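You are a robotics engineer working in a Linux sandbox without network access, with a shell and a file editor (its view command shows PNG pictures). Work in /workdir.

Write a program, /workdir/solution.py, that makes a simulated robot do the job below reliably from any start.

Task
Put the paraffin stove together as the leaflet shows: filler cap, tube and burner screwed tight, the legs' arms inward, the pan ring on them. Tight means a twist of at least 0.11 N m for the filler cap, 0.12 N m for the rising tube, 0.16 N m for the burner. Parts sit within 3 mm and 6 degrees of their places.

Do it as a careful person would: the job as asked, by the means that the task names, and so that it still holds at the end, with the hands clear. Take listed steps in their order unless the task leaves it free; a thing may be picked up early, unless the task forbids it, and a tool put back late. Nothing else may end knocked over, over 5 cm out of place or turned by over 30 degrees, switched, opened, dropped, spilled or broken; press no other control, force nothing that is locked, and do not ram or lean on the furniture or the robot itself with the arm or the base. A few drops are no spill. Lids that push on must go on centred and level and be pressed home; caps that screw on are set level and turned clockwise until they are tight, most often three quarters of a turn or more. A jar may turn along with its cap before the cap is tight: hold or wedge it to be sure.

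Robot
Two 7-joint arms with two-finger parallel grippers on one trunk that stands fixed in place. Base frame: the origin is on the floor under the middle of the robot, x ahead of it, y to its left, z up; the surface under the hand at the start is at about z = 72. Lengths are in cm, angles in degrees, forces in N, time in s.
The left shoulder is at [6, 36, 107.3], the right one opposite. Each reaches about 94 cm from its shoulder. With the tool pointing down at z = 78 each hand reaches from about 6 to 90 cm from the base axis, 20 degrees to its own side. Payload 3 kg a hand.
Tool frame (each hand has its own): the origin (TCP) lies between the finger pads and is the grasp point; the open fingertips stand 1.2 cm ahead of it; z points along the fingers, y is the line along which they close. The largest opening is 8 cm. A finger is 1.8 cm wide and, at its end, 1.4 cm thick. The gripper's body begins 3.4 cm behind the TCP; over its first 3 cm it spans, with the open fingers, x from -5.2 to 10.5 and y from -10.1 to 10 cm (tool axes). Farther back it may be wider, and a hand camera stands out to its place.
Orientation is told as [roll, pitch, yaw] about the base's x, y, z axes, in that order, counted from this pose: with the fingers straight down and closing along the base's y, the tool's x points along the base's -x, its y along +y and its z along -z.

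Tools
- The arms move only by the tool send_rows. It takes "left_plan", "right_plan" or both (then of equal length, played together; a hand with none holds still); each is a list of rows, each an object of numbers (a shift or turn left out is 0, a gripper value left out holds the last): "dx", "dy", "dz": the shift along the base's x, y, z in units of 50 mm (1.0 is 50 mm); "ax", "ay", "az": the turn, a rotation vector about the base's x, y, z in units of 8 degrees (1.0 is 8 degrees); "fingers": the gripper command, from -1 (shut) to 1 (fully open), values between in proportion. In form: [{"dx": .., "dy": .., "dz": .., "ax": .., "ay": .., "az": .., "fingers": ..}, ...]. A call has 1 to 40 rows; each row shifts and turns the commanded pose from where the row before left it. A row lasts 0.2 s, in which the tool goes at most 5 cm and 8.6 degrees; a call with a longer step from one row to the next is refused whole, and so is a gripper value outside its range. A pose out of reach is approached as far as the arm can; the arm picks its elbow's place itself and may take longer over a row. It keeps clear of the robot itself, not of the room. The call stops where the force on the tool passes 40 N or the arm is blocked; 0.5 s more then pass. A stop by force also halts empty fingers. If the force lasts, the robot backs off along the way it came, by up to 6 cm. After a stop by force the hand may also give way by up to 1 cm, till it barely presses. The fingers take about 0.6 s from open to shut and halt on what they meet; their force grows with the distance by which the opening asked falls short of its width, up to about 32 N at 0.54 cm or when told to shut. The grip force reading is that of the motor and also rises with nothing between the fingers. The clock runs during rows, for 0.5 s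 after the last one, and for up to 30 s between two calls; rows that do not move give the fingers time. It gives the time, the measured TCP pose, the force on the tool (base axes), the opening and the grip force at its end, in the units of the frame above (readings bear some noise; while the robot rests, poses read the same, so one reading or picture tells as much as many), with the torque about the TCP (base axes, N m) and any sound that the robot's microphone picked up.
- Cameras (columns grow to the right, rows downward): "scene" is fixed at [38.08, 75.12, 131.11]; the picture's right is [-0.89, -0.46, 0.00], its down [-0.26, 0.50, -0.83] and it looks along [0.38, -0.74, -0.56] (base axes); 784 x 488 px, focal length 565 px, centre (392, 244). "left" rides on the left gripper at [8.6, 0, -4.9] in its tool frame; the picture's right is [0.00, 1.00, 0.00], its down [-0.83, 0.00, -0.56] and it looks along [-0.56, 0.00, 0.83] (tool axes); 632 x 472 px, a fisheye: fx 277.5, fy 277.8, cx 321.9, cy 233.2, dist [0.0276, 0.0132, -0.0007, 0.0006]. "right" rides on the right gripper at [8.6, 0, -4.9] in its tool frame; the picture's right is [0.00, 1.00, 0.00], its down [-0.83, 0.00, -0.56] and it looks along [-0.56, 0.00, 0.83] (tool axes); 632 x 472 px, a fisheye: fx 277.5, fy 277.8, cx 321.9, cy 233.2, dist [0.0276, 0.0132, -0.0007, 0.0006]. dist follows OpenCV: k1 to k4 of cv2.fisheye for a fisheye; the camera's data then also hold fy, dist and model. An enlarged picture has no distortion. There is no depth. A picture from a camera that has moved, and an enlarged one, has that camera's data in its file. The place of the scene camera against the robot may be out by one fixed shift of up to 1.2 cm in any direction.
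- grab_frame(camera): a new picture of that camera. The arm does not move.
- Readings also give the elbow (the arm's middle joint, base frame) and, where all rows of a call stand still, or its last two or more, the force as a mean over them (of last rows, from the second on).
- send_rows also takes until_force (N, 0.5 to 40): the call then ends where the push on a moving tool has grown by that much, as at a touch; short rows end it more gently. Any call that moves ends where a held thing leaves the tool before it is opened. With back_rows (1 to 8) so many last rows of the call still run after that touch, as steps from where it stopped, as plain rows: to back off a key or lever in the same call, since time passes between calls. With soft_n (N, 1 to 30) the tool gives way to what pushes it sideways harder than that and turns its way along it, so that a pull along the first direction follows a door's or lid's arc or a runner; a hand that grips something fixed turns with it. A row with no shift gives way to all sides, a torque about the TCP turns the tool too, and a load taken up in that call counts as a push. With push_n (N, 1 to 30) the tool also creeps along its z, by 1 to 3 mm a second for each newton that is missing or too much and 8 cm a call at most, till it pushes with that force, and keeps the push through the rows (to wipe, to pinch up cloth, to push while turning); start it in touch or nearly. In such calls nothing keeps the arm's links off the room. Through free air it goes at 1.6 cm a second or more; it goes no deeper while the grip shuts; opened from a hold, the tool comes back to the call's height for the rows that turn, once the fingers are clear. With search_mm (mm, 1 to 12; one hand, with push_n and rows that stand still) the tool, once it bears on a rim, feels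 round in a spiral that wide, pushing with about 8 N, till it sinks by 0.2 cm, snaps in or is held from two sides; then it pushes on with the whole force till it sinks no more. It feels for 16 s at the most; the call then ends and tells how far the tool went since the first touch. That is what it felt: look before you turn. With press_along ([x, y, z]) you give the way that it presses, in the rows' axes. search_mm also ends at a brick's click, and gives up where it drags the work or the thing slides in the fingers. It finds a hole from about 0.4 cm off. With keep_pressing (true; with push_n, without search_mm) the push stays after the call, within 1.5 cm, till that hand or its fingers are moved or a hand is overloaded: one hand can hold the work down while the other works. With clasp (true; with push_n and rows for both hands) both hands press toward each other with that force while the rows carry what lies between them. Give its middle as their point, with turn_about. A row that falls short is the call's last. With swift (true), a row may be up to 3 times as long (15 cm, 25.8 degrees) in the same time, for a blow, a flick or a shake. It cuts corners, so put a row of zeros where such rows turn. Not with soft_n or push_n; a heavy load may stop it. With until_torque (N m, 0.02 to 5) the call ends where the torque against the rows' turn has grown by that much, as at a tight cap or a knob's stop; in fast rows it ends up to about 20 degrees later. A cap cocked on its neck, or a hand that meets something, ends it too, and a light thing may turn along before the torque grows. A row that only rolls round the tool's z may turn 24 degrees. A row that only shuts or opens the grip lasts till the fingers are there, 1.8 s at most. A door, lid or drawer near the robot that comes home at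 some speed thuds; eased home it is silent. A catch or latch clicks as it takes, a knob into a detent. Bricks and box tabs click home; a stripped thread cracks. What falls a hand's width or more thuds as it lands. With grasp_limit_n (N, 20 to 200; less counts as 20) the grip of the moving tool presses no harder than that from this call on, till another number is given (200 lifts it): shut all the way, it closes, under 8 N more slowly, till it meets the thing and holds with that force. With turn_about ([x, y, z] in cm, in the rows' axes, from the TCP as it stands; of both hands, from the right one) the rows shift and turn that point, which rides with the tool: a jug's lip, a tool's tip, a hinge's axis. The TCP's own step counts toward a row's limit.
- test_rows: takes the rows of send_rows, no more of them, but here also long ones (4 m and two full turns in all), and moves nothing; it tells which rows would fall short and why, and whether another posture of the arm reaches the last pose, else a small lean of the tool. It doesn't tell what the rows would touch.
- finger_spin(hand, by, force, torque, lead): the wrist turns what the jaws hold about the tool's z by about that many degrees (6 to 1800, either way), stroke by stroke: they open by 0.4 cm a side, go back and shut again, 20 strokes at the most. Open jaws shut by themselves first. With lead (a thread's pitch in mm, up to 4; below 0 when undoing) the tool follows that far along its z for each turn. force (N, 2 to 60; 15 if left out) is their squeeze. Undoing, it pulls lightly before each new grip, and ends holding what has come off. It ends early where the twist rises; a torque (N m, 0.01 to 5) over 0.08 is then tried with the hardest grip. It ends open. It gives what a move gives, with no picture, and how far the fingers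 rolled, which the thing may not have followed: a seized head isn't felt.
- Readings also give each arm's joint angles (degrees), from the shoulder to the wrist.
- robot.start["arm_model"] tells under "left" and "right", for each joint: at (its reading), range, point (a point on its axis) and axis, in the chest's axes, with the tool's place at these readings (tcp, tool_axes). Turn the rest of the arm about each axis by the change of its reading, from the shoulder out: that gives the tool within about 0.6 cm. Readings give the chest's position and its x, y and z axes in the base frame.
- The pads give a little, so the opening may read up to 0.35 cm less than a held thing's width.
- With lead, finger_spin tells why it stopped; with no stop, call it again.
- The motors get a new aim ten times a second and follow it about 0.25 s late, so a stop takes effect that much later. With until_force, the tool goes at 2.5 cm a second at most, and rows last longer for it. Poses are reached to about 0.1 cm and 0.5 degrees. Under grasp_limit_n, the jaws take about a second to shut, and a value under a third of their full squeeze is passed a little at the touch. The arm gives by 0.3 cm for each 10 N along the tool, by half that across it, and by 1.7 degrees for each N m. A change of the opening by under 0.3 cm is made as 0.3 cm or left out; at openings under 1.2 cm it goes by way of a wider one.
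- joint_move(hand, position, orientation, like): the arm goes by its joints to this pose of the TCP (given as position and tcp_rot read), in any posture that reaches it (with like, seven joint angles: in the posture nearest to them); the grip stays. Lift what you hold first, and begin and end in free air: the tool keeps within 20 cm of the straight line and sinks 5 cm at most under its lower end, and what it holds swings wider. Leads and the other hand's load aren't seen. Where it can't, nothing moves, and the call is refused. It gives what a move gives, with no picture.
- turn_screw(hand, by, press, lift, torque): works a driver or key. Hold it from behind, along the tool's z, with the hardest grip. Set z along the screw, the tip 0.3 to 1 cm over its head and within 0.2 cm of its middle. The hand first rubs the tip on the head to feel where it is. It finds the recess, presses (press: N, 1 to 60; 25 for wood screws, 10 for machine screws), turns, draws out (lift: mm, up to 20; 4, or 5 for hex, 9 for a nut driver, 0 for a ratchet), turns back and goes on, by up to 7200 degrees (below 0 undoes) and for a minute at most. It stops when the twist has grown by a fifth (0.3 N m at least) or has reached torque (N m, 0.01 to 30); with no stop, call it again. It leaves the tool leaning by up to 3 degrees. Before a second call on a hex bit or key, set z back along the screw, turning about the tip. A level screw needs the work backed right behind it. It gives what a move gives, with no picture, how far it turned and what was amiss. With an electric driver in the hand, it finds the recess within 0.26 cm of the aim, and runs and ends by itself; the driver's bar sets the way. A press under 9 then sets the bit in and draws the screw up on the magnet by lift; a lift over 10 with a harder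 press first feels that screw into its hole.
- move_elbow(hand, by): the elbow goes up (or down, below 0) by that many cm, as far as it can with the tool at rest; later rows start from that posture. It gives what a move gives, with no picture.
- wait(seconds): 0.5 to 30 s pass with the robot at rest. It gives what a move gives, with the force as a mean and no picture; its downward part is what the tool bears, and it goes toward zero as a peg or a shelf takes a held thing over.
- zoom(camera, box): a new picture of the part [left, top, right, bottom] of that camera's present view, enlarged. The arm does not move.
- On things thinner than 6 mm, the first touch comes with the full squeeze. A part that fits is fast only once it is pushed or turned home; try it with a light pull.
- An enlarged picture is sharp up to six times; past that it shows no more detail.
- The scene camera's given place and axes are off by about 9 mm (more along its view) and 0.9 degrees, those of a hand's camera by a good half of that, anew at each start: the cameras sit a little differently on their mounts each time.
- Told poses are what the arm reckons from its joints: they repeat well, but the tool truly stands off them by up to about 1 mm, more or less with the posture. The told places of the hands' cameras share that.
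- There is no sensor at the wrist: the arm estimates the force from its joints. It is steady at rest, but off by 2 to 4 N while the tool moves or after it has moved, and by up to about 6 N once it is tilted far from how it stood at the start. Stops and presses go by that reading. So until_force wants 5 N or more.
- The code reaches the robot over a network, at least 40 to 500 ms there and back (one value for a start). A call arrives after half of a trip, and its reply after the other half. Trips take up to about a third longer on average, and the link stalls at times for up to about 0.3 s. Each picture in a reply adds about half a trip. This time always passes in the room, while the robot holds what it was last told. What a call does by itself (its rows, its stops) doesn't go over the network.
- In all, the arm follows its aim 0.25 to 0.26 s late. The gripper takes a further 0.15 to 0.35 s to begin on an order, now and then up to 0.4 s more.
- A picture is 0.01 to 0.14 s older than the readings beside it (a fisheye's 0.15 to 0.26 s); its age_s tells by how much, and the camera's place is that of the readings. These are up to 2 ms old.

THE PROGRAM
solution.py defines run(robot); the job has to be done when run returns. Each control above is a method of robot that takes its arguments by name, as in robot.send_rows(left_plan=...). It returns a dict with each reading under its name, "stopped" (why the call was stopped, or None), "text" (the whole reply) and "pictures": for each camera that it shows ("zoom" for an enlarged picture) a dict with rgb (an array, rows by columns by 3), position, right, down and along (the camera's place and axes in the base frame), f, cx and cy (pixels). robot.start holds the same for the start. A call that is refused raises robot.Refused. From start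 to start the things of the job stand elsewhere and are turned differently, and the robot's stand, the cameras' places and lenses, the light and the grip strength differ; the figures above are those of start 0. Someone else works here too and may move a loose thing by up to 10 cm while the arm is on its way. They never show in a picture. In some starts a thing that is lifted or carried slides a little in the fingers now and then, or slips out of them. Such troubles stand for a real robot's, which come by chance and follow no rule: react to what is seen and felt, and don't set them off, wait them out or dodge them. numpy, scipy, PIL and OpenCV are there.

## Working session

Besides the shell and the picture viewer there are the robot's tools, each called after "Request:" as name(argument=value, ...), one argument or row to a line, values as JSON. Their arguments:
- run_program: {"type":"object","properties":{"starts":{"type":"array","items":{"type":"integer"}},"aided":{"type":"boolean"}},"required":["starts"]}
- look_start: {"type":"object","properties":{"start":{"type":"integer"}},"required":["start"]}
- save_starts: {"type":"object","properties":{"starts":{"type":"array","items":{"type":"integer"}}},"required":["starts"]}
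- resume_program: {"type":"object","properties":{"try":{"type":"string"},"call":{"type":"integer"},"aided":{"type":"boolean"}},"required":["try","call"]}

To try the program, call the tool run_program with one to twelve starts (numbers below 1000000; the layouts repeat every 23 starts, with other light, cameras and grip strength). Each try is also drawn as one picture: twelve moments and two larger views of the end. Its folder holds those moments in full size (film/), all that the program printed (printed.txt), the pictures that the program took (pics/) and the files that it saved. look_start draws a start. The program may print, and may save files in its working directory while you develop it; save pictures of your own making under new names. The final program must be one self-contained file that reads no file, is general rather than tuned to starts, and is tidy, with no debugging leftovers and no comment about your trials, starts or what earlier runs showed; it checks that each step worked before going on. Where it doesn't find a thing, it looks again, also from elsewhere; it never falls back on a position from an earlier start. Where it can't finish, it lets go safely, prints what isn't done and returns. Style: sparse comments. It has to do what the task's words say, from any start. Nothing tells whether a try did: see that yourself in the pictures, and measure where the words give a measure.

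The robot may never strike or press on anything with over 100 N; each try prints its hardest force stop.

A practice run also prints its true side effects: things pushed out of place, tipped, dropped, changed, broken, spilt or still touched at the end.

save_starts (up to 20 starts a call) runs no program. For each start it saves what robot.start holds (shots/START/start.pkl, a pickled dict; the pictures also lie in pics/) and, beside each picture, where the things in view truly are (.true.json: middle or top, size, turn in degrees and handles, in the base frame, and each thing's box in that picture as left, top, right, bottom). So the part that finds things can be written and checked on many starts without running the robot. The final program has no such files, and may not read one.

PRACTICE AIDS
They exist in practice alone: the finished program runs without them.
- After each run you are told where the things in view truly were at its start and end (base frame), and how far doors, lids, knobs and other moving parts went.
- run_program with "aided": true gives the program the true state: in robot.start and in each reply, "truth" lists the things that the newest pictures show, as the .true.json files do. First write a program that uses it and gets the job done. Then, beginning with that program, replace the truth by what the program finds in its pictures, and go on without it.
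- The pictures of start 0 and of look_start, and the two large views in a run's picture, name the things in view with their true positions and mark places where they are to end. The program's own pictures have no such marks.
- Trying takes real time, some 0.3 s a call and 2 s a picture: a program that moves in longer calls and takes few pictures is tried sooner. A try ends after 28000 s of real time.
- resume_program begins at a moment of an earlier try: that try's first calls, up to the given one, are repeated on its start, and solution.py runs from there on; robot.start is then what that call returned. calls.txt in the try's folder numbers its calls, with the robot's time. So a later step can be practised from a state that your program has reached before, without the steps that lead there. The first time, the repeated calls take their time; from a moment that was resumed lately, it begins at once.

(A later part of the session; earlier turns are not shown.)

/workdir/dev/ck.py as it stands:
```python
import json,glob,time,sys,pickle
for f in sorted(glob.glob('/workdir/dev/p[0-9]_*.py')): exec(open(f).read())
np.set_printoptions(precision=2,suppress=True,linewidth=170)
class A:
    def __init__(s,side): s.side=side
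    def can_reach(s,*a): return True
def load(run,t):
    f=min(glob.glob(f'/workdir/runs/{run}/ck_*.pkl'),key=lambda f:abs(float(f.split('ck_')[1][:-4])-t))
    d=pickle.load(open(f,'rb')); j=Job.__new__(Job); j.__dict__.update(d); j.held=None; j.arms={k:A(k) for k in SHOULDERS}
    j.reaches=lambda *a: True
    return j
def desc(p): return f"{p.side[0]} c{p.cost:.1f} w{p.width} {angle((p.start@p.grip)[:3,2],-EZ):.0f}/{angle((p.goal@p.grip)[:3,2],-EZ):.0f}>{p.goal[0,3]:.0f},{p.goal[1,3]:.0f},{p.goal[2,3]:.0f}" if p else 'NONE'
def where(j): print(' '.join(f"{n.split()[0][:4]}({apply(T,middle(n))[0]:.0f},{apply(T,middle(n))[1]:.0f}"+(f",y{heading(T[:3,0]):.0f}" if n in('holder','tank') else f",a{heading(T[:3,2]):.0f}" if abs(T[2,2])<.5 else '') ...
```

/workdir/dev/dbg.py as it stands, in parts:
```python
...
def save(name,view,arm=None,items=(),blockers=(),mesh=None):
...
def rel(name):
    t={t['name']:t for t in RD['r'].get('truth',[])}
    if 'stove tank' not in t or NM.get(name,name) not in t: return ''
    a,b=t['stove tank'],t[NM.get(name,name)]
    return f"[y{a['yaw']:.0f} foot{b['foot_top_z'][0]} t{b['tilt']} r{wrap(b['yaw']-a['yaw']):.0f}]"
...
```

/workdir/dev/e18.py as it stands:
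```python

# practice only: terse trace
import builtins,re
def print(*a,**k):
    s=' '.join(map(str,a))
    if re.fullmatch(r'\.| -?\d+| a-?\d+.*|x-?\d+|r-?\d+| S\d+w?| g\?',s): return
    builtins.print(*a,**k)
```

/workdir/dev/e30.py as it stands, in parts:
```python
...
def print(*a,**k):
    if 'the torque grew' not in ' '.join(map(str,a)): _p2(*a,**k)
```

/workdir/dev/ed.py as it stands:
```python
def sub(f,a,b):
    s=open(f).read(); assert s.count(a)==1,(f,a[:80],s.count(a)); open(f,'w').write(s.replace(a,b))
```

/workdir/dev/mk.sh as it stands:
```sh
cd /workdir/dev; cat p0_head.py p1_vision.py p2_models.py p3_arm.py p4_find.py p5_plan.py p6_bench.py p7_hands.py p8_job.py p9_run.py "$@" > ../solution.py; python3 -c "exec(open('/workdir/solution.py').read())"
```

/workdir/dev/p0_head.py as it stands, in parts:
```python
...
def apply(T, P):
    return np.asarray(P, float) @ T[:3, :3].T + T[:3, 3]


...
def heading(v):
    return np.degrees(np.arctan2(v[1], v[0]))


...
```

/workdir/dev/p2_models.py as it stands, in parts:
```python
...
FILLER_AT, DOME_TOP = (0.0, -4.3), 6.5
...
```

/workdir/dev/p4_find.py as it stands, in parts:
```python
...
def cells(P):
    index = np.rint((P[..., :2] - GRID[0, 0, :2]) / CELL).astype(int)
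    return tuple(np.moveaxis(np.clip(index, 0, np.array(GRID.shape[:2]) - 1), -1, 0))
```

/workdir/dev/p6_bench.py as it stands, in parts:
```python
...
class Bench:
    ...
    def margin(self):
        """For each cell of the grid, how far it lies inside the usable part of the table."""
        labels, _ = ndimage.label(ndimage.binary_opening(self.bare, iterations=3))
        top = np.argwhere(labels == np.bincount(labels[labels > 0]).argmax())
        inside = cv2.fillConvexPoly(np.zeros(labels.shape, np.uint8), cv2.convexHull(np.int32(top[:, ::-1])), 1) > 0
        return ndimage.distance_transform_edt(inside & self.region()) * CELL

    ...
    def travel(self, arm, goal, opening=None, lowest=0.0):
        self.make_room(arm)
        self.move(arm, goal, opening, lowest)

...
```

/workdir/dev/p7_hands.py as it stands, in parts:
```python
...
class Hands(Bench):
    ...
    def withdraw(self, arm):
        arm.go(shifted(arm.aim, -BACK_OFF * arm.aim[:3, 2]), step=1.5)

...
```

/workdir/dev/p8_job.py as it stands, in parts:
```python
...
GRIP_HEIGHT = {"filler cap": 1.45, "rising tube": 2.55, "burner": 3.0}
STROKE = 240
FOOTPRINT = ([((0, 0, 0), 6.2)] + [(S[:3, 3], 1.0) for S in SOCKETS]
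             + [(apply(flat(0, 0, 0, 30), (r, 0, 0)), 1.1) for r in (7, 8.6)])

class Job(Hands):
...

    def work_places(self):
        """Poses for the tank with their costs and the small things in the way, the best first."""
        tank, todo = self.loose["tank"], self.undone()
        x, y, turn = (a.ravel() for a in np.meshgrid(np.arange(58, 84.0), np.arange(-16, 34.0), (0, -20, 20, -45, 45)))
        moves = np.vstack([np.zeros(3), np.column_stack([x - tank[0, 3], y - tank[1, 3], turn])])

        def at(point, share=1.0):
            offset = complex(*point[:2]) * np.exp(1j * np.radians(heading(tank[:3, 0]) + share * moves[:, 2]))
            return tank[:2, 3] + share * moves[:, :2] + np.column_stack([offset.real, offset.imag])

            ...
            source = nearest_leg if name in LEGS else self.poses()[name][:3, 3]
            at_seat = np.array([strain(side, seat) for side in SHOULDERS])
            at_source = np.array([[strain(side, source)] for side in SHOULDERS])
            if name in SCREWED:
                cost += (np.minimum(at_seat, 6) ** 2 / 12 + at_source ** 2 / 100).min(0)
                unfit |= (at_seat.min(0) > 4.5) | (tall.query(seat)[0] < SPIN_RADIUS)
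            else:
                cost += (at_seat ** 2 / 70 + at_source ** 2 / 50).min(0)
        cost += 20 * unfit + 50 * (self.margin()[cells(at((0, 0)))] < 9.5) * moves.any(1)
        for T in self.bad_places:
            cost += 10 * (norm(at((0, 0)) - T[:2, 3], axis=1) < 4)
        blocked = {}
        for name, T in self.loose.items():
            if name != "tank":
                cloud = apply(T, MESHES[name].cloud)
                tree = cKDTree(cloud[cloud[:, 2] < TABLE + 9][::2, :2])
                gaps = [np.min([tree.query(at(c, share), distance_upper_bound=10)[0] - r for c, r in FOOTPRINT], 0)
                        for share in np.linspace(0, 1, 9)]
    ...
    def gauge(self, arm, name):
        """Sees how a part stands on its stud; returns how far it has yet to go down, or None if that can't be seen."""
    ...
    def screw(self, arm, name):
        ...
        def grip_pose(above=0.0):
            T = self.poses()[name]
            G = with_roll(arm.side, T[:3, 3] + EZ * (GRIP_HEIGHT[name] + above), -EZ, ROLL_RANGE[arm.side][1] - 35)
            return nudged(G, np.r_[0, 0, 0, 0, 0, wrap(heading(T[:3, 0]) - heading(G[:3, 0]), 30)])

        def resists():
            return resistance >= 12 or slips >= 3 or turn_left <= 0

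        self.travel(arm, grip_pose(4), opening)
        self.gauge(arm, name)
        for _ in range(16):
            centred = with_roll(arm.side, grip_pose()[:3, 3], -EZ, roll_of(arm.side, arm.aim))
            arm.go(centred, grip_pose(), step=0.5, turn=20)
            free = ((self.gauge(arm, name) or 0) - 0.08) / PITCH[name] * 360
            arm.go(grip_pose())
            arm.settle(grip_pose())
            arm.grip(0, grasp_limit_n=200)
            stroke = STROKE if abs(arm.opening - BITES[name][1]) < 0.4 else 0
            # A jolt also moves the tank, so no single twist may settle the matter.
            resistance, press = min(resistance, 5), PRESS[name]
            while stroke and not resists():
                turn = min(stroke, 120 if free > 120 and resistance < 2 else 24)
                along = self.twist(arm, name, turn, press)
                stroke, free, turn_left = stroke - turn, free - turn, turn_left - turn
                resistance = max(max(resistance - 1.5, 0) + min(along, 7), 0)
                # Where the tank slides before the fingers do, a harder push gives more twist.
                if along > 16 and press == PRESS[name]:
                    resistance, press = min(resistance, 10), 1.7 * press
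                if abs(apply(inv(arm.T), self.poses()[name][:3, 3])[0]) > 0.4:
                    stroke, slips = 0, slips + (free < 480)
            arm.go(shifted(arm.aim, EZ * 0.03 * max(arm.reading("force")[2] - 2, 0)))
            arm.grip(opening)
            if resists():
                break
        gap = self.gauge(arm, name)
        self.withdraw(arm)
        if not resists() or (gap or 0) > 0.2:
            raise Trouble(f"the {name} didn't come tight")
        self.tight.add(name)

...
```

Request:
run_program(
  starts=[254,255,256,257,258,259],
)

```text
start 254: the program ran to its end; ended at 1175 s after 738 calls; force stops 0; side effects: none; picture: runs/090_start254/film.png
truly, at the start (base frame, cm): stove tank middle [82.9, 7.3, 76.0], turned 163.0 degrees; stove leg middle [64.7, -7.6, 80.8], turned -82.0 degrees; stove leg middle [70.1, -6.8, 80.8], turned -82.0 degrees; stove leg middle [75.6, -6.0, 80.8], turned -82.0 degrees; pan ring middle [72.7, -24.6, 72.4], turned -73.0 degrees; spirit cup middle [86.0, 31.3, 72.6], turned -168.0 degrees; inner burner cap middle [75.9, 20.9, 72.6], turned 30.0 degrees; outer burner cap middle [67.2, 22.1, 72.9], turned -89.0 degrees; filler cap middle [57.8, 9.6, 72.7], turned -105.0 degrees; rising tube middle [65.5, 45.1, 73.1], turned -166.0 degrees; burner middle [60.0, 3.2, 74.0], turned 25.0 degrees; leg holder middle [70.6, -8.2, 73.8], turned -82.0 degrees
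truly, at the end (base frame, cm): stove tank middle [68.8, 11.8, 76.0], turned 84.0 degrees; stove leg middle [72.1, 6.0, 82.0], turned -66.0 degrees; stove leg middle [64.1, 11.7, 82.0], turned 173.0 degrees; stove leg middle [73.1, 15.4, 82.0], turned 54.0 degrees; pan ring middle [69.6, 11.0, 89.6], turned -58.0 degrees; spirit cup middle [69.6, 11.0, 83.0], turned 133.0 degrees; inner burner cap middle [69.6, 11.0, 86.6], turned 135.0 degrees; outer burner cap middle [69.6, 11.0, 86.8], turned -119.0 degrees; filler cap middle [73.9, 10.5, 79.9], turned -155.0 degrees; rising tube middle [69.6, 11.0, 81.4], turned 94.0 degrees; burner middle [69.6, 11.0, 84.7], turned -18.0 degrees; sheave middle [61.5, -56.5, 72.8], turned -90.0 degrees
Trouble: stopped in row 3 (left hand): the held thing left the tool; the commanded pose is now the measured one
Trouble: the rising tube slipped out of the fingers
The stove is assembled.

start 255: the program ran to its end; ended at 1066 s after 676 calls; force stops 0; side effects: none; picture: runs/090_start255/film.png
truly, at the start (base frame, cm): stove tank middle [79.4, 4.9, 76.0], turned 19.0 degrees; stove leg middle [72.1, -12.7, 80.8], turned -80.0 degrees; stove leg middle [77.5, -11.8, 80.8], turned -80.0 degrees; stove leg middle [82.9, -10.9, 80.8], turned -80.0 degrees; pan ring middle [85.1, -27.1, 72.4], turned -160.0 degrees; spirit cup middle [78.0, 21.5, 72.6], turned 101.0 degrees; inner burner cap middle [86.7, 28.3, 72.6], turned 112.0 degrees; outer burner cap middle [71.5, 23.7, 72.9], turned 178.0 degrees; filler cap middle [62.6, 15.5, 72.7], turned -170.0 degrees; rising tube middle [64.8, 27.8, 73.1], turned -117.0 degrees; burner middle [71.7, 32.2, 74.0], turned 17.0 degrees; leg holder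 middle [78.0, -13.2, 73.8], turned -80.0 degrees
truly, at the end (base frame, cm): stove tank middle [70.0, 0.9, 76.0], turned -74.0 degrees; stove leg middle [67.8, -4.0, 82.0], turned -104.0 degrees; stove leg middle [65.0, 4.9, 82.0], turned 136.0 degrees; stove leg middle [74.4, 3.0, 82.0], turned 16.0 degrees; pan ring middle [69.0, 1.2, 89.6], turned -146.0 degrees; spirit cup middle [69.0, 1.3, 83.0], turned 64.0 degrees; inner burner cap middle [69.1, 1.2, 86.6], turned 97.0 degrees; outer burner cap middle [69.0, 1.2, 86.8], turned 163.0 degrees; filler cap middle [64.9, 0.0, 79.9], turned 97.0 degrees; rising tube middle [69.1, 1.3, 81.4], turned 75.0 degrees; burner middle [69.1, 1.3, 84.7], turned -39.0 degrees
The stove is assembled.

start 256: the program ran to its end; ended at 1270 s after 804 calls; force stops 0; side effects: none; picture: runs/090_start256/film.png
truly, at the start (base frame, cm): stove tank middle [77.0, 6.7, 76.0], turned -91.0 degrees; stove leg middle [73.2, -5.1, 80.8], turned -92.0 degrees; stove leg middle [78.7, -5.3, 80.8], turned -92.0 degrees; stove leg middle [84.2, -5.5, 80.8], turned -92.0 degrees; pan ring middle [71.6, -27.0, 72.4], turned 130.0 degrees; spirit cup middle [61.6, 34.9, 72.6], turned -88.0 degrees; inner burner cap middle [86.6, 37.2, 72.6], turned 173.0 degrees; outer burner cap middle [68.9, 20.9, 72.9], turned 125.0 degrees; filler cap middle [61.7, 11.1, 72.7], turned 12.0 degrees; rising tube middle [81.9, 30.5, 73.1], turned 49.0 degrees; burner middle [64.5, 2.5, 74.0], turned 158.0 degrees; leg holder middle [79.0, -6.8, 73.8], turned -92.0 degrees
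truly, at the end (base frame, cm): stove tank middle [72.4, 6.9, 76.0], turned -150.0 degrees; stove leg middle [66.9, 8.0, 82.0], turned 180.0 degrees; stove leg middle [75.3, 3.2, 82.0], turned -60.0 degrees; stove leg middle [75.3, 12.8, 82.0], turned 59.0 degrees; pan ring middle [72.6, 8.1, 89.6], turned 130.0 degrees; spirit cup middle [72.5, 8.0, 83.0], turned -126.0 degrees; inner burner cap middle [72.5, 7.9, 86.6], turned 158.0 degrees; outer burner cap middle [72.5, 7.9, 86.8], turned 169.0 degrees; filler cap middle [70.4, 11.7, 79.9], turned -68.0 degrees; rising tube middle [72.5, 8.0, 81.4], turned 10.0 degrees; burner middle [72.5, 8.0, 84.7], turned 145.0 degrees; sheave middle [61.5, -61.5, 72.8], turned -90.0 degrees
The stove is assembled.

start 257: the program ran to its end; ended at 761 s after 509 calls; force stops 0; side effects: none; picture: runs/090_start257/film.png
truly, at the start (base frame, cm): stove tank middle [80.7, 6.8, 76.0], turned -88.0 degrees; stove leg middle [75.3, -6.1, 80.8], turned -83.0 degrees; stove leg middle [80.8, -5.4, 80.8], turned -83.0 degrees; stove leg middle [86.2, -4.8, 80.8], turned -83.0 degrees; pan ring middle [79.4, -20.3, 72.4], turned 94.0 degrees; spirit cup middle [87.0, 45.2, 72.6], turned 107.0 degrees; inner burner cap middle [79.9, 18.5, 72.6], turned 93.0 degrees; outer burner cap middle [74.6, 43.5, 72.9], turned 57.0 degrees; filler cap middle [68.6, 26.3, 72.7], turned -149.0 degrees; rising tube middle [74.0, 19.9, 73.1], turned -129.0 degrees; burner middle [78.8, 32.0, 74.0], turned 104.0 degrees; leg holder middle [81.2, -6.8, 73.8], turned -83.0 degrees
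truly, at the end (base frame, cm): stove tank middle [60.2, 3.8, 75.5], turned 88.0 degrees; stove leg middle [75.3, -6.1, 80.8], turned -83.0 degrees; stove leg middle [80.8, -5.4, 80.8], turned -83.0 degrees; stove leg middle [86.2, -4.8, 80.8], turned -83.0 degrees; pan ring middle [79.4, -20.3, 72.4], turned 94.0 degrees; spirit cup middle [87.0, 45.2, 72.6], turned 107.0 degrees; inner burner cap middle [79.9, 18.5, 72.6], turned 93.0 degrees; outer burner cap middle [74.6, 43.5, 72.9], turned 57.0 degrees; filler cap middle [64.7, 3.0, 80.1], turned 29.0 degrees; rising tube middle [60.2, 3.2, 80.9], turned 45.0 degrees; burner middle [78.8, 32.0, 74.0], turned 104.0 degrees; sheave middle [66.5, -56.5, 72.8], turned -90.0 degrees
Trouble: the tank isn't where it was
Trouble: the tank isn't where it was
Trouble: the tank isn't where it was
Trouble: the tank isn't where it was
Trouble: the tank isn't where it was
Trouble: the tank isn't where it was
Trouble: the tank isn't where it was
Trouble: the tank isn't where it was
Trouble: the tank isn't where it was
Trouble: the tank isn't where it was
Trouble: the tank isn't where it was
Trouble: the tank isn't where it was
Trouble: the tank isn't where it was
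Trouble: the tank isn't where it was
Trouble: the tank isn't where it was
Trouble: the tank isn't where it was
Not done: rising tube, spirit cup, burner, inner cap, outer cap, first leg, second leg, third leg, pan ring

start 258: the program ran to its end; ended at 1289 s after 895 calls; force stops 1, the hardest at 40 N; side effects: none; picture: runs/090_start258/film.png
truly, at the start (base frame, cm): stove tank middle [80.6, 9.8, 76.0], turned 14.0 degrees; stove leg middle [70.4, -3.3, 80.8], turned -120.0 degrees; stove leg middle [75.2, -6.0, 80.8], turned -120.0 degrees; stove leg middle [79.9, -8.8, 80.8], turned -120.0 degrees; pan ring middle [78.9, -24.2, 72.4], turned 47.0 degrees; spirit cup middle [87.3, 45.1, 72.6], turned 43.0 degrees; inner burner cap middle [85.8, 26.6, 72.6], turned -109.0 degrees; outer burner cap middle [80.3, 23.3, 72.9], turned 107.0 degrees; filler cap middle [81.2, 32.5, 72.7], turned -110.0 degrees; rising tube middle [65.4, 16.4, 73.1], turned 75.0 degrees; burner middle [75.6, 49.2, 74.0], turned -2.0 degrees; leg holder middle [74.6, -7.4, 73.8], turned -120.0 degrees
truly, at the end (base frame, cm): stove tank middle [73.9, 10.9, 76.0], turned -47.0 degrees; stove leg middle [74.1, 5.5, 82.0], turned -77.0 degrees; stove leg middle [67.5, 12.2, 82.0], turned 163.0 degrees; stove leg middle [76.8, 14.6, 82.0], turned 43.0 degrees; pan ring middle [73.0, 10.7, 89.6], turned 75.0 degrees; spirit cup middle [72.9, 10.8, 83.0], turned -11.0 degrees; inner burner cap middle [72.9, 10.8, 86.6], turned -124.0 degrees; outer burner cap middle [72.8, 10.9, 86.8], turned 151.0 degrees; filler cap middle [69.7, 7.9, 79.9], turned -116.0 degrees; rising tube middle [72.8, 10.8, 81.4], turned 95.0 degrees; burner middle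 [72.8, 10.8, 84.7], turned -82.0 degrees; sheave middle [66.5, -56.5, 72.8], turned -90.0 degrees
Trouble: there is no way to fit the filler cap from here
Trouble: there is no way to fit the filler cap from here
Trouble: there is no way to fit the filler cap from here
The stove is assembled.

start 259: the program ran to its end; ended at 1186 s after 782 calls; force stops 0; side effects: none; picture: runs/090_start259/film.png
truly, at the start (base frame, cm): stove tank middle [80.0, 4.8, 76.0], turned 46.0 degrees; stove leg middle [62.3, -18.0, 80.8], turned -84.0 degrees; stove leg middle [67.8, -17.4, 80.8], turned -84.0 degrees; stove leg middle [73.3, -16.8, 80.8], turned -84.0 degrees; pan ring middle [69.4, -32.1, 72.4], turned 108.0 degrees; spirit cup middle [60.4, 8.9, 72.6], turned -60.0 degrees; inner burner cap middle [66.2, 16.4, 72.6], turned -44.0 degrees; outer burner cap middle [82.5, 20.0, 72.9], turned 15.0 degrees; filler cap middle [60.4, -3.1, 72.7], turned 155.0 degrees; rising tube middle [62.7, 32.4, 73.1], turned 40.0 degrees; burner middle [67.9, 22.6, 74.0], turned -35.0 degrees; leg holder middle [68.2, -18.8, 73.8], turned -84.0 degrees
truly, at the end (base frame, cm): stove tank middle [73.7, 1.5, 76.0], turned -113.0 degrees; stove leg middle [68.8, -1.0, 82.0], turned -143.0 degrees; stove leg middle [78.4, 0.3, 82.0], turned -23.0 degrees; stove leg middle [72.5, 8.0, 82.0], turned 97.0 degrees; pan ring middle [73.1, 2.4, 89.6], turned 123.0 degrees; spirit cup middle [73.3, 2.4, 83.0], turned 75.0 degrees; inner burner cap middle [73.2, 2.4, 86.6], turned -44.0 degrees; outer burner cap middle [73.3, 2.3, 86.8], turned 0.0 degrees; filler cap middle [69.2, 4.0, 79.9], turned 16.0 degrees; rising tube middle [73.2, 2.4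, 81.4], turned 9.0 degrees; burner middle [73.2, 2.4, 84.7], turned -131.0 degrees
The stove is assembled.
```

View /workdir/runs/090_start257/film.png

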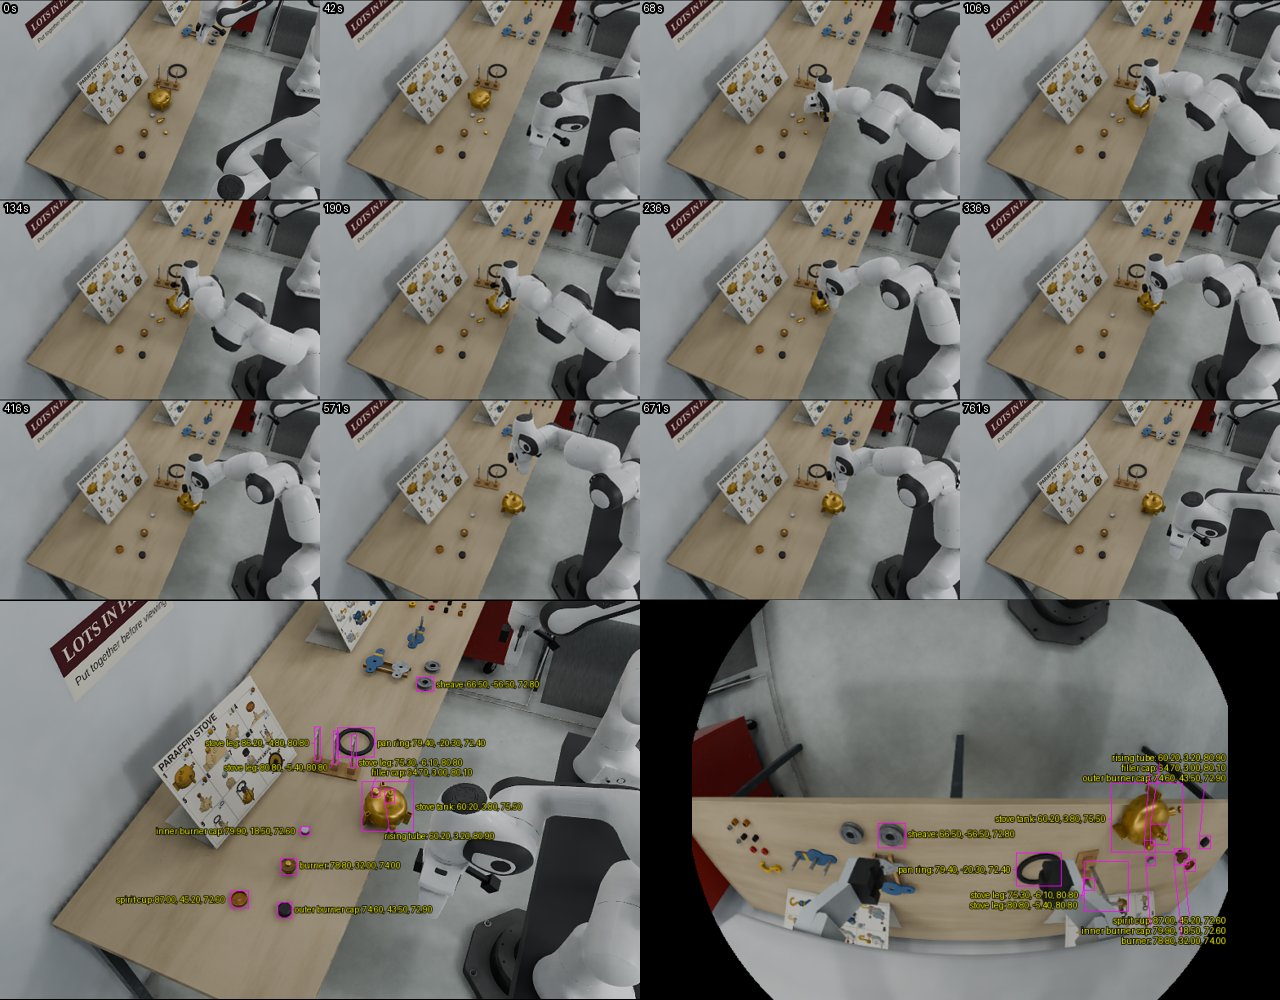

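```bash
cd /workdir/runs; awk '$2>270 && $2<600{printf "%s:%s%s ",$1,$2,($4=="send_rows"?"":substr($4,1,2))}' 090_start257/calls.txt | fold -w 200; echo; ls 090_start257/pics | grep png | tr '\n' ' '; ls 090_start257/film
```

```text
201:271.5 202:271.6gr 203:274.0 204:274.1gr 205:275.2 206:277.3 207:277.4zo 208:277.9zo 209:279.6 210:281.2te 211:283.7 212:286.9 213:287.1zo 214:287.9zo 215:293.6 216:300.4 217:300.5zo 218:302.3 219:
304.3 220:305.1 221:306.0 222:307.0 223:308.2 224:309.6 225:309.8te 226:311.3 227:314.9 228:316.1 229:316.3zo 230:316.6zo 231:318.7 232:319.5 233:320.4 234:322.9 235:324.9 236:326.3 237:326.4zo 238:32
7.5 239:332.3 240:332.4zo 241:332.9zo 242:335.8 243:335.9zo 244:336.3zo 245:337.4 246:338.3 247:339.1 248:340.0 249:341.2 250:343.9 251:344.0gr 252:347.8 253:347.9gr 254:349.8 255:351.4 256:354.8 257:
354.9zo 258:355.4zo 259:356.5 260:357.3 261:358.2 262:359.0 263:360.2 264:363.2 265:363.3gr 266:367.1 267:367.2gr 268:369.2 269:370.8 270:374.4 271:374.5zo 272:374.9zo 273:376.1 274:376.9 275:377.8 27
6:378.6 277:379.9 278:382.5 279:382.7gr 280:386.3 281:386.4gr 282:388.3 283:390.3 284:393.5 285:393.7zo 286:394.1zo 287:395.3 288:396.1 289:396.9 290:397.9 291:399.1 292:401.8 293:401.9gr 294:405.5 29
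5:405.7gr 296:407.5 297:409.5 298:413.0 299:413.1zo 300:413.5zo 301:414.6 302:415.5 303:416.3 304:417.2 305:418.4 306:421.1 307:421.2gr 308:424.9 309:425.1gr 310:427.0 311:428.6 312:431.9 313:432.0zo 
314:432.5zo 315:433.7 316:434.5 317:435.4 318:436.6 319:438.6 320:438.8gr 321:441.1 322:441.3gr 323:443.6 324:443.8gr 325:446.1 326:446.3gr 327:448.7 328:448.8gr 329:451.2 330:451.4gr 331:453.7 332:45
3.8gr 333:456.2 334:456.4gr 335:458.8 336:458.9gr 337:461.2 338:461.4gr 339:462.5 340:464.2 341:467.5 342:467.6zo 343:468.1zo 344:469.2 345:470.1 346:470.9 347:471.8 348:473.1 349:475.1 350:475.3gr 35
1:477.6 352:477.8gr 353:480.2 354:480.3gr 355:482.6 356:482.8gr 357:485.2 358:485.4gr 359:487.8 360:487.9gr 361:490.2 362:490.4gr 363:492.9 364:493.0gr 365:494.2 366:495.9 367:496.1zo 368:497.9 369:50
0.3 370:505.4 371:505.5zo 372:507.3zo 373:511.1 374:514.7 375:514.9zo 376:515.3zo 377:518.4 378:518.5zo 379:518.9zo 380:520.2 381:521.0 382:521.8 383:522.7 384:523.9 385:526.0 386:526.1gr 387:528.5 38
8:528.7gr 389:531.2 390:531.3gr 391:532.2 392:533.5 393:535.7 394:535.9zo 395:537.7 396:539.9 397:542.4 398:542.5zo 399:544.3zo 400:548.2 401:551.9 402:552.0zo 403:553.7 404:555.5 405:557.6 406:557.7z
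o 407:559.4zo 408:563.5 409:567.2 410:567.3zo 411:569.1 412:571.0 413:573.0 414:573.2zo 415:574.9zo 416:578.8 417:582.5 418:582.6zo 419:584.5 420:586.4 421:588.4 422:588.6zo 423:590.2zo 424:594.1 425:
597.8 426:597.9zo 427:599.6 
000_left.png 000_right.png 000_scene.png 001_left.png 002_right.png 003_left.png 004_zoom.png 005_zoom.png 006_right.png 007_zoom.png 008_zoom.png 015_zoom.png 016_zoom.png 017_zoom.png 018_zoom.png 019_zoom.png 020_zoom.png 022_zoom.png 023_zoom.png 025_zoom.png 026_zoom.png 028_zoom.png 029_zoom.png 030_zoom.png 031_zoom.png 036_zoom.png 041_zoom.png 046_zoom.png 061_zoom.png 065_zoom.png 069_zoom.png 082_zoom.png 083_zoom.png 091_zoom.png 095_zoom.png 096_zoom.png 098_zoom.png 099_zoom.png 108_left.png 110_left.png 115_zoom.png 116_zoom.png 124_left.png 127_left.png 131_zoom.png 132_zoom.png 140_left.png 143_left.png 147_zoom.png 148_zoom.png 155_left.png 157_left.png 162_zoom.png 163_zoom.png 171_left.png 173_left.png 175_left.png 177_left.png 180_left.png 182_left.png 184_left.png 186_left.png 188_left.png 191_left.png 195_zoom.png 196_zoom.png 204_left.png 206_left.png 208_left.png 210_left.png 212_left.png 215_left.png 219_zoom.png 220_zoom.png 227_left.png 230_left.png 232_left.png 234_left.png 236_left.png 239_zoom.png 240_zoom.png 246_zoom.png 247_zoom.png 251_zoom.png 263_zoom.png 265_zoom.png 272_zoom.png 275_zoom.png 276_zoom.png 279_zoom.png 280_zoom.png 287_left.png 289_left.png 294_zoom.png 295_zoom.png 302_left.png 304_left.png 309_zoom.png 310_zoom.png 317_left.png 319_left.png 323_zoom.png 324_zoom.png 332_left.png 334_left.png 338_zoom.png 339_zoom.png 347_left.png 349_left.png 353_zoom.png 354_zoom.png 361_left.png 363_left.png 365_left.png 367_left.png 369_left.png 371_left.png 373_left.png 375_left.png 377_left.png 379_left.png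 384_zoom.png 385_zoom.png 392_left.png 394_left.png 396_left.png 398_left.png 400_left.png 403_left.png 405_left.png 407_left.png 410_zoom.png 414_zoom.png 415_zoom.png 419_zoom.png 420_zoom.png 422_zoom.png 423_zoom.png 430_left.png 432_left.png 434_left.png 438_zoom.png 443_zoom.png 444_zoom.png 447_zoom.png 451_zoom.png 452_zoom.png 455_zoom.png 460_zoom.png 461_zoom.png 464_zoom.png 468_zoom.png 469_zoom.png 472_zoom.png 477_zoom.png 478_zoom.png 481_zoom.png 485_zoom.png 486_zoom.png 489_zoom.png 494_zoom.png 495_zoom.png 498_zoom.png 502_zoom.png 503_zoom.png 506_zoom.png 510_zoom.png 511_zoom.png 515_zoom.png 519_zoom.png 520_zoom.png 523_zoom.png 527_zoom.png 528_zoom.png 531_zoom.png 536_zoom.png 537_zoom.png 540_zoom.png 544_zoom.png 545_zoom.png 548_zoom.png 552_zoom.png 553_zoom.png 557_zoom.png 00_0s.png
01_42s.png
02_68s.png
03_106s.png
04_134s.png
05_190s.png
06_236s.png
07_336s.png
08_416s.png
09_571s.png
10_671s.png
11_761s.png
```

```bash
cd /workdir/dev; sed -n 136,156p p6_bench.py; grep -n "def cells" -A5 p*.py; grep -n "^GRID\|^CELL" p*.py; grep -n "def turned" -A5 p0_head.py; cat > t41.py <<'EOF'
exec(open('ck.py').read())
for run,t in (('083_start234',31),('083_start234',330),('083_start233',300),('088_start245',100),('088_start244',300),('083_start316',300)):
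    j=load(run,t); m=j.margin()
    print(run,[float(round(m[cells(np.array([x,5.0]))],1)) for x in (54,56,58,60.2,62,64,66,70,76,82)])
EOF
python3 t41.py; python3 - <<'EOF'
from PIL import Image
fs=['065_zoom','083_zoom','239_zoom','251_zoom','438_zoom','447_zoom']
im=Image.new('RGB',(1500,1000))
for i,f in enumerate(fs): im.paste(Image.open(f'/workdir/runs/090_start257/pics/{f}.png').resize((500,500)),(i%3*500,i//3*500))
im.save('m1.png')
EOF
```

```text
    def room(self, *without):
        board = np.array([(0.55 * h, y, h) for h in range(0, 28) for y in range(-70, 50)], float)
        return Room(np.concatenate([apply(self.leaflet[1], board)] + [
            apply(T, MESHES[name].cloud) for name, T in self.poses().items() if name not in without]))

    def blockers(self, arm, name, table=True):
        faces = [arm.blockers()]
        if self.held and self.held.name != name:
            faces.append(MESHES[self.held.name].faces_at(self.held.T))
        return faces + [MESHES[other].faces_at(T) for other, T in self.poses().items() if table and other != name]

    def region(self):
        """The cells of the grid where the stove's things may be."""
        return (GRID[..., 1] > -52) & ((apply(inv(self.leaflet[1]), GRID)[..., 0] < -1.5) | (self.leaflet[0] < 0.3))

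    def margin(self):
        """For each cell of the grid, how far it lies inside the usable part of the table."""
        labels, _ = ndimage.label(ndimage.binary_opening(self.bare, iterations=3))
        top = np.argwhere(labels == np.bincount(labels[labels > 0]).argmax())
        inside = cv2.fillConvexPoly(np.zeros(labels.shape, np.uint8), cv2.convexHull(np.int32(top[:, ::-1])), 1) > 0
        return ndimage.distance_transform_edt(inside & self.region()) * CELL
p4_find.py:209:def cells(P):
p4_find.py-210-    index = np.rint((P[..., :2] - GRID[0, 0, :2]) / CELL).astype(int)
p4_find.py-211-    return tuple(np.moveaxis(np.clip(index, 0, np.array(GRID.shape[:2]) - 1), -1, 0))
p4_find.py-212-
p4_find.py-213-
p4_find.py:3:CELL = 0.25
p4_find.py:4:GRID = np.stack(np.meshgrid(np.arange(44, 108, CELL), np.arange(-60, 66, CELL), TABLE, indexing="ij"), -1)[:, :, 0]
63:def turned(T, pivot, vector):
64-    return pose(pivot, rot(vector)) @ shifted(T, -pivot)
65-
66-
67-def swung(T, pivot, point, seen):
68-    """T turned about a pivot, so that one of its points moves toward where it was seen."""
083_start234 [0.0, 0.0, 0.0, 2.0, 3.8, 5.8, 7.8, 11.8, 17.8, 12.8]
083_start234 [0.0, 0.0, 0.0, 2.0, 3.8, 5.8, 7.8, 11.8, 17.8, 12.8]
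083_start233 [0.8, 2.8, 4.8, 7.0, 8.8, 10.8, 12.8, 16.8, 21.0, 15.0]
088_start245 [0.8, 2.8, 4.8, 7.0, 8.8, 10.8, 12.8, 16.8, 19.0, 13.0]
088_start244 [0.0, 0.0, 0.0, 1.8, 3.5, 5.5, 7.5, 11.5, 17.5, 15.0]
083_start316 [0.8, 2.8, 4.8, 7.0, 8.8, 10.8, 12.8, 16.8, 21.0, 15.2]
```

View /workdir/dev/m1.png

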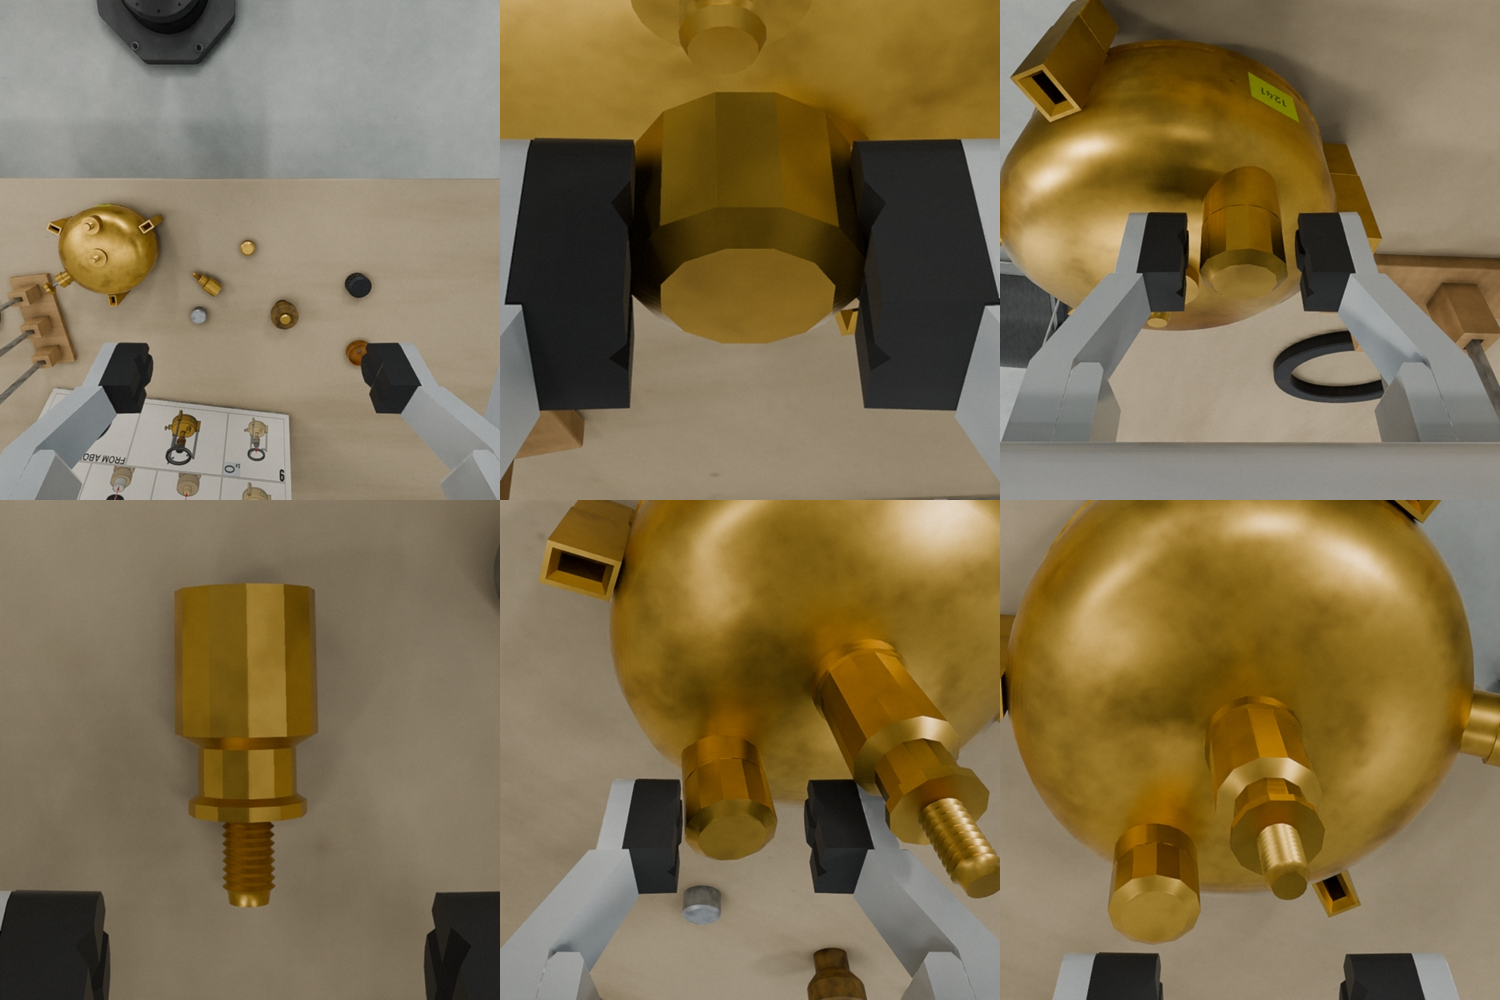

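```bash
cd /workdir/dev; python3 - <<'EOF'
exec(open('ed.py').read())
f='p8_job.py'
sub(f,'''        cost += 20 * unfit + 50 * (self.margin()[cells(at((0, 0)))] < 9.5) * moves.any(1)
''','''        inside = self.margin()[cells(at((0, 0)))]
        # The tank swings round the filler cap while that is tightened.
        swung_inside = self.margin()[cells(at(FILLER_AT))] - 3 if "filler cap" in todo else inside
        cost += 20 * unfit + 50 * (inside < LEEWAY) * moves.any(1)
        cost += 4 * np.maximum(LEEWAY - np.minimum(inside, swung_inside), 0)
''')
sub(f,'''STROKE = 240
''','''STROKE = 240
LEEWAY = 9.5
''')
sub(f,'''    def work_places(self):
''','''    def leeway(self):
        """How far the tank's middle is from the table's edge."""
        return self.margin()[cells(self.loose["tank"][:3, 3])]

    def work_places(self):
''')
sub(f,'''            return resistance >= 12 or slips >= 3 or turn_left <= 0

        self.travel(arm, grip_pose(4), opening)
        self.gauge(arm, name)
''','''            return resistance >= 12 or slips >= 3 or turn_left <= 0

        def may_go_on():
            return not resists() and self.leeway() > least_leeway

        self.travel(arm, grip_pose(4), opening)
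        self.gauge(arm, name)
        least_leeway = min(LEEWAY, self.leeway()) - 1
''')
sub(f,'''            while stroke and not resists():
''','''            while stroke and may_go_on():
''')
sub(f,'''            if resists():
                break
        gap = self.gauge(arm, name)
        self.withdraw(arm)
''','''            if not may_go_on():
                break
        gap = self.gauge(arm, name)
        self.withdraw(arm)
        if self.leeway() < LEEWAY - 0.5:
            self.work_place = None
''')
EOF
awk 'length>120' p*.py
cat > t42.py <<'EOF'
import os,re
exec(open('ck.py').read())
new=Job.work_places
ns=dict(globals()); exec(open('old/v60/p8_job.py').read(),ns); old=ns['Job'].work_places
best={}
for d in sorted(glob.glob('/workdir/runs/*_start*')):
    cks=sorted(float(f.split('ck_')[1][:-4]) for f in glob.glob(d+'/ck_*.pkl'))
    if len(cks)>2 and cks[0]==0: best[int(d.split('start')[1])%23]=(os.path.basename(d),cks[1])
for L,(run,t) in sorted(best.items()):
    try:
        j=load(run,t); j.__dict__.setdefault('propped',None); m=j.margin(); out=[]
        for f in (old,new):
            c,T,way=f(j)[0]
            out.append(f"c{c:.1f} ({T[0,3]:.0f},{T[1,3]:.0f},{heading(T[:3,0]):.0f}) m{m[cells(T[:3,3])]:.1f} f{m[cells(apply(T,(*FILLER_AT,0)))]:.1f} way{len(way)}")
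        print(L,run,' -> '.join(out) if out[0]!=out[1] else 'same '+out[0],flush=True)
    except Exception as e: print(L,run,'ERR',repr(e)[:60])
EOF
timeout 550 python3 t42.py
```

```text
0 060_start230 c8.2 (68,13,17) m9.5 f10.8 way0 -> c8.3 (69,11,42) m10.5 f13.5 way0
1 074_start231 same c3.5 (70,10,163) m16.8 f18.0 way0
2 081_start301 c5.0 (68,6,19) m9.5 f11.0 way0 -> c5.4 (68,4,64) m9.5 f13.2 way0
3 083_start233 same c4.9 (71,10,-71) m17.8 f13.8 way0
4 083_start234 c5.1 (68,7,-88) m9.8 f5.5 way0 -> c8.2 (74,9,-133) m15.8 f12.5 way0
5 083_start235 same c7.9 (75,15,-6) m16.8 f16.2 way0
6 081_start236 same c3.2 (69,2,27) m15.8 f17.8 way0
7 081_start306 c1.9 (63,6,-27) m9.8 f7.8 way0 -> c2.8 (69,9,-47) m15.8 f12.5 way0
8 054_start31 c2.4 (67,6,-112) m13.8 f9.8 way0 -> c3.1 (69,6,-132) m15.8 f12.5 way0
9 054_start101 c4.2 (69,-2,15) m10.5 f11.8 way1 -> c4.3 (68,-3,55) m9.5 f13.0 way1
10 054_start102 c8.0 (63,1,-102) m9.8 f5.5 way0 -> c11.1 (70,-1,-127) m16.8 f13.2 way0
11 054_start103 c4.4 (65,11,-97) m11.5 f7.2 way1 -> c4.8 (71,11,-97) m17.5 f13.2 way1
12 074_start311 c2.9 (66,-5,-158) m12.5 f11.0 way0 -> c3.1 (67,-5,-178) m13.5 f13.2 way0
14 088_start244 c7.2 (69,8,-32) m10.5 f8.2 way0 -> c8.1 (72,9,-12) m13.5 f12.8 way0
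15 088_start245 same c5.8 (65,0,140) m11.5 f14.2 way2
17 083_start316 same c4.0 (66,-2,2) m12.8 f13.0 way0
22 065_start321 c7.5 (65,4,55) m11.5 f15.0 way0 -> c8.0 (68,3,35) m14.5 f17.0 way0
```

```bash
cd /workdir/dev; cat > e31.py <<'EOF'
# practice only: the first work place ignores the swing, to try the guard
_wp=Job.work_places
def work_places(b):
    if 'filler cap' in b.mounted: return _wp(b)
    g=globals(); keep=g['FILLER_AT']; m=b.margin
    big=np.where(m()>=9.5,50.0,m()); b.margin=lambda: big
    try: return _wp(b)
    finally: del b.margin
Job.work_places=work_places
_sc=Job.screw
def screw(b,arm,name):
    builtins.print(f" <{b.leeway():.1f}",end='')
    try: _sc(b,arm,name)
    finally: builtins.print(f" {b.leeway():.1f}{rel(name)}>",end='')
Job.screw=screw
EOF
sh mk.sh dbg.py e11.py e18.py e31.py
```

```text
(no output)
```

Request:
run_program(
  starts=[257,102],
  aided=true,
)

```text
start 257: the program ran to its end; ended at 1212 s after 807 calls; force stops 0; side effects: none; picture: runs/091_start257/film.png
truly, at the start (base frame, cm): stove tank middle [80.7, 6.8, 76.0], turned -88.0 degrees; stove leg middle [75.3, -6.1, 80.8], turned -83.0 degrees; stove leg middle [80.8, -5.4, 80.8], turned -83.0 degrees; stove leg middle [86.2, -4.8, 80.8], turned -83.0 degrees; pan ring middle [79.4, -20.3, 72.4], turned 94.0 degrees; spirit cup middle [87.0, 45.2, 72.6], turned 107.0 degrees; inner burner cap middle [79.9, 18.5, 72.6], turned 93.0 degrees; outer burner cap middle [74.6, 43.5, 72.9], turned 57.0 degrees; filler cap middle [68.6, 26.3, 72.7], turned -149.0 degrees; rising tube middle [74.0, 19.9, 73.1], turned -129.0 degrees; burner middle [78.8, 32.0, 74.0], turned 104.0 degrees; leg holder middle [81.2, -6.8, 73.8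], turned -83.0 degrees
truly, at the end (base frame, cm): stove tank middle [68.1, 3.0, 76.0], turned -146.0 degrees; stove leg middle [71.3, -0.5, 82.0], turned -56.0 degrees; stove leg middle [62.6, 3.6, 82.0], turned -176.0 degrees; stove leg middle [70.8, 8.9, 82.0], turned 64.0 degrees; pan ring middle [68.2, 4.0, 89.6], turned 110.0 degrees; spirit cup middle [68.2, 4.1, 83.0], turned 53.0 degrees; inner burner cap middle [68.2, 4.0, 86.6], turned 78.0 degrees; outer burner cap middle [68.2, 4.0, 86.8], turned 27.0 degrees; filler cap middle [65.8, 7.6, 79.9], turned 103.0 degrees; rising tube middle [68.2, 4.1, 81.4], turned 25.0 degrees; burner middle [68.2, 4.1, 84.7], turned 22.0 degrees; sheave middle [66.5, -56.5, 72.8], turned -90.0 degrees

[60] tank l c1 0/0>72,9,72 L76
[94] filler l c0 0/0>68,8,80 L88 F32 H88 C81 <13.8 14.5[y-98 foot79.2 t0 r-111]>
[272] rising l c2 1/0>70,28,73 L81 H60 gap0.10
[312] rising l c4 38/52>73,7,80 L85 H83 C86 <14.5 15.0[y-121 foot79.0 t0 r171]>
[526] spirit l c2 18/18>73,7,82 L88 H88 C88
[569] burner l c0 0/0>73,7,83 L84 H80 C81 <15.0 15.5[y-147 foot82.7 t0 r169]>
[780] tank r c1 0/0>68,4,72 L76
[818] inner  l c3 0/0>68,4,86 L83 H90 C89
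[859] outer  l c2 0/0>68,4,86 L92 H67 C89
[903] third  r c0 2/0>72,-2,74 L76 w385/32 H87 C73
[956] second r c2 12/10>61,4,74 L90 w385/31 H92 C87
[1002] first  r c4 20/18>76,-7,73 L86 w385/31 H83 gap2.73 TROUBLE[1027] first leg didn't go home; H84 C86 LOOSE
[1080] first  l c3 10/10>71,10,74 L93 w385/32 H85 gap0.11 C84
[1141] pan ri r c0 0/0>68,4,89 L88 H90 H90 C87 0.38,0.03,0 LOOSE
[1183] pan ri l c0 0/0>68,4,89 L84 H86 H84 C86The stove is assembled.
TRUE leg(0,1,0)t1 leg(0,1,0)t1 leg(-1,-3,0)t2 pan(0,1,0)t0

start 102: the program ran to its end; ended at 1058 s after 721 calls; force stops 0; side effects: none; picture: runs/091_start102/film.png
truly, at the start (base frame, cm): stove tank middle [65.6, 0.9, 76.0], turned -82.0 degrees; stove leg middle [66.9, -16.4, 80.8], turned -98.0 degrees; stove leg middle [72.3, -17.2, 80.8], turned -98.0 degrees; stove leg middle [77.8, -18.0, 80.8], turned -98.0 degrees; pan ring middle [77.7, -34.7, 72.4], turned -21.0 degrees; spirit cup middle [88.3, 8.1, 72.6], turned 86.0 degrees; inner burner cap middle [62.3, 28.9, 72.6], turned -72.0 degrees; outer burner cap middle [88.2, 23.5, 72.9], turned 176.0 degrees; filler cap middle [68.2, 17.8, 72.7], turned -77.0 degrees; rising tube middle [79.5, -2.0, 73.1], turned 129.0 degrees; burner middle [79.5, 19.5, 74.0], turned -9.0 degrees; leg holder middle [72.4, -18.6, 73.8], turned -98.0 degrees
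truly, at the end (base frame, cm): stove tank middle [63.2, 1.9, 76.0], turned -147.0 degrees; stove leg middle [66.3, -1.6, 82.0], turned -57.0 degrees; stove leg middle [66.0, 7.7, 82.0], turned 63.0 degrees; stove leg middle [57.8, 2.8, 82.0], turned -177.0 degrees; pan ring middle [63.2, 2.9, 89.6], turned 9.0 degrees; spirit cup middle [63.3, 2.9, 83.0], turned 170.0 degrees; inner burner cap middle [63.3, 2.9, 86.6], turned -102.0 degrees; outer burner cap middle [63.3, 2.9, 86.8], turned 162.0 degrees; filler cap middle [60.9, 6.5, 79.9], turned -112.0 degrees; rising tube middle [63.3, 2.9, 81.4], turned -3.0 degrees; burner middle [63.3, 2.9, 84.7], turned -65.0 degrees

[58] tank l c0 0/0>67,1,72 L79
[87] filler l c1 0/0>63,0,80 L95 F32 H94 C97 <13.8 14.2[y-105 foot79.2 t0 r35]> TROUBLE[211] there is no way to fit rising tube f;
[241] tank l c1 0/0>63,-1,72 L83 TROUBLE[252] there is no way to fit rising tube f;
[281] tank r c0 0/0>63,3,72 L71
[326] rising l c6 22/21>70,22,73 L75 H85
[365] rising l c3 38/52>63,3,80 L87 H83 C88 <9.5 10.0[y-127 foot79.0 t0 r145]>
[563] spirit l c5 36/36>63,3,82 L94 H83 C93
[605] burner l c0 0/0>63,3,83 L91 H86 C87 0.02,-0.17,0 <10.0 10.0[y-147 foot82.7 t0 r82]>
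[794] inner  l c2 0/0>63,3,86 L85 H92 C91
[832] outer  l c4 18/18>63,3,86 L94 H84 C92
[872] third  r c1 2/0>67,-3,74 L76 w385/32 H77 C79 0.17,0.08,2
[916] second r c1 2/0>67,9,74 L72 w383/32 H81 gap0.12 C81
[972] first  r c1 2/0>56,3,74 L80 w385/32 H85 C85 0.19,0.13,2
[1025] pan ri r c0 0/0>63,3,89 L85 H87 H85 C82The stove is assembled.
TRUE leg(-1,1,0)t2 leg(-1,-3,0)t2 leg(-1,-1,0)t2 pan(1,0,0)t0
```

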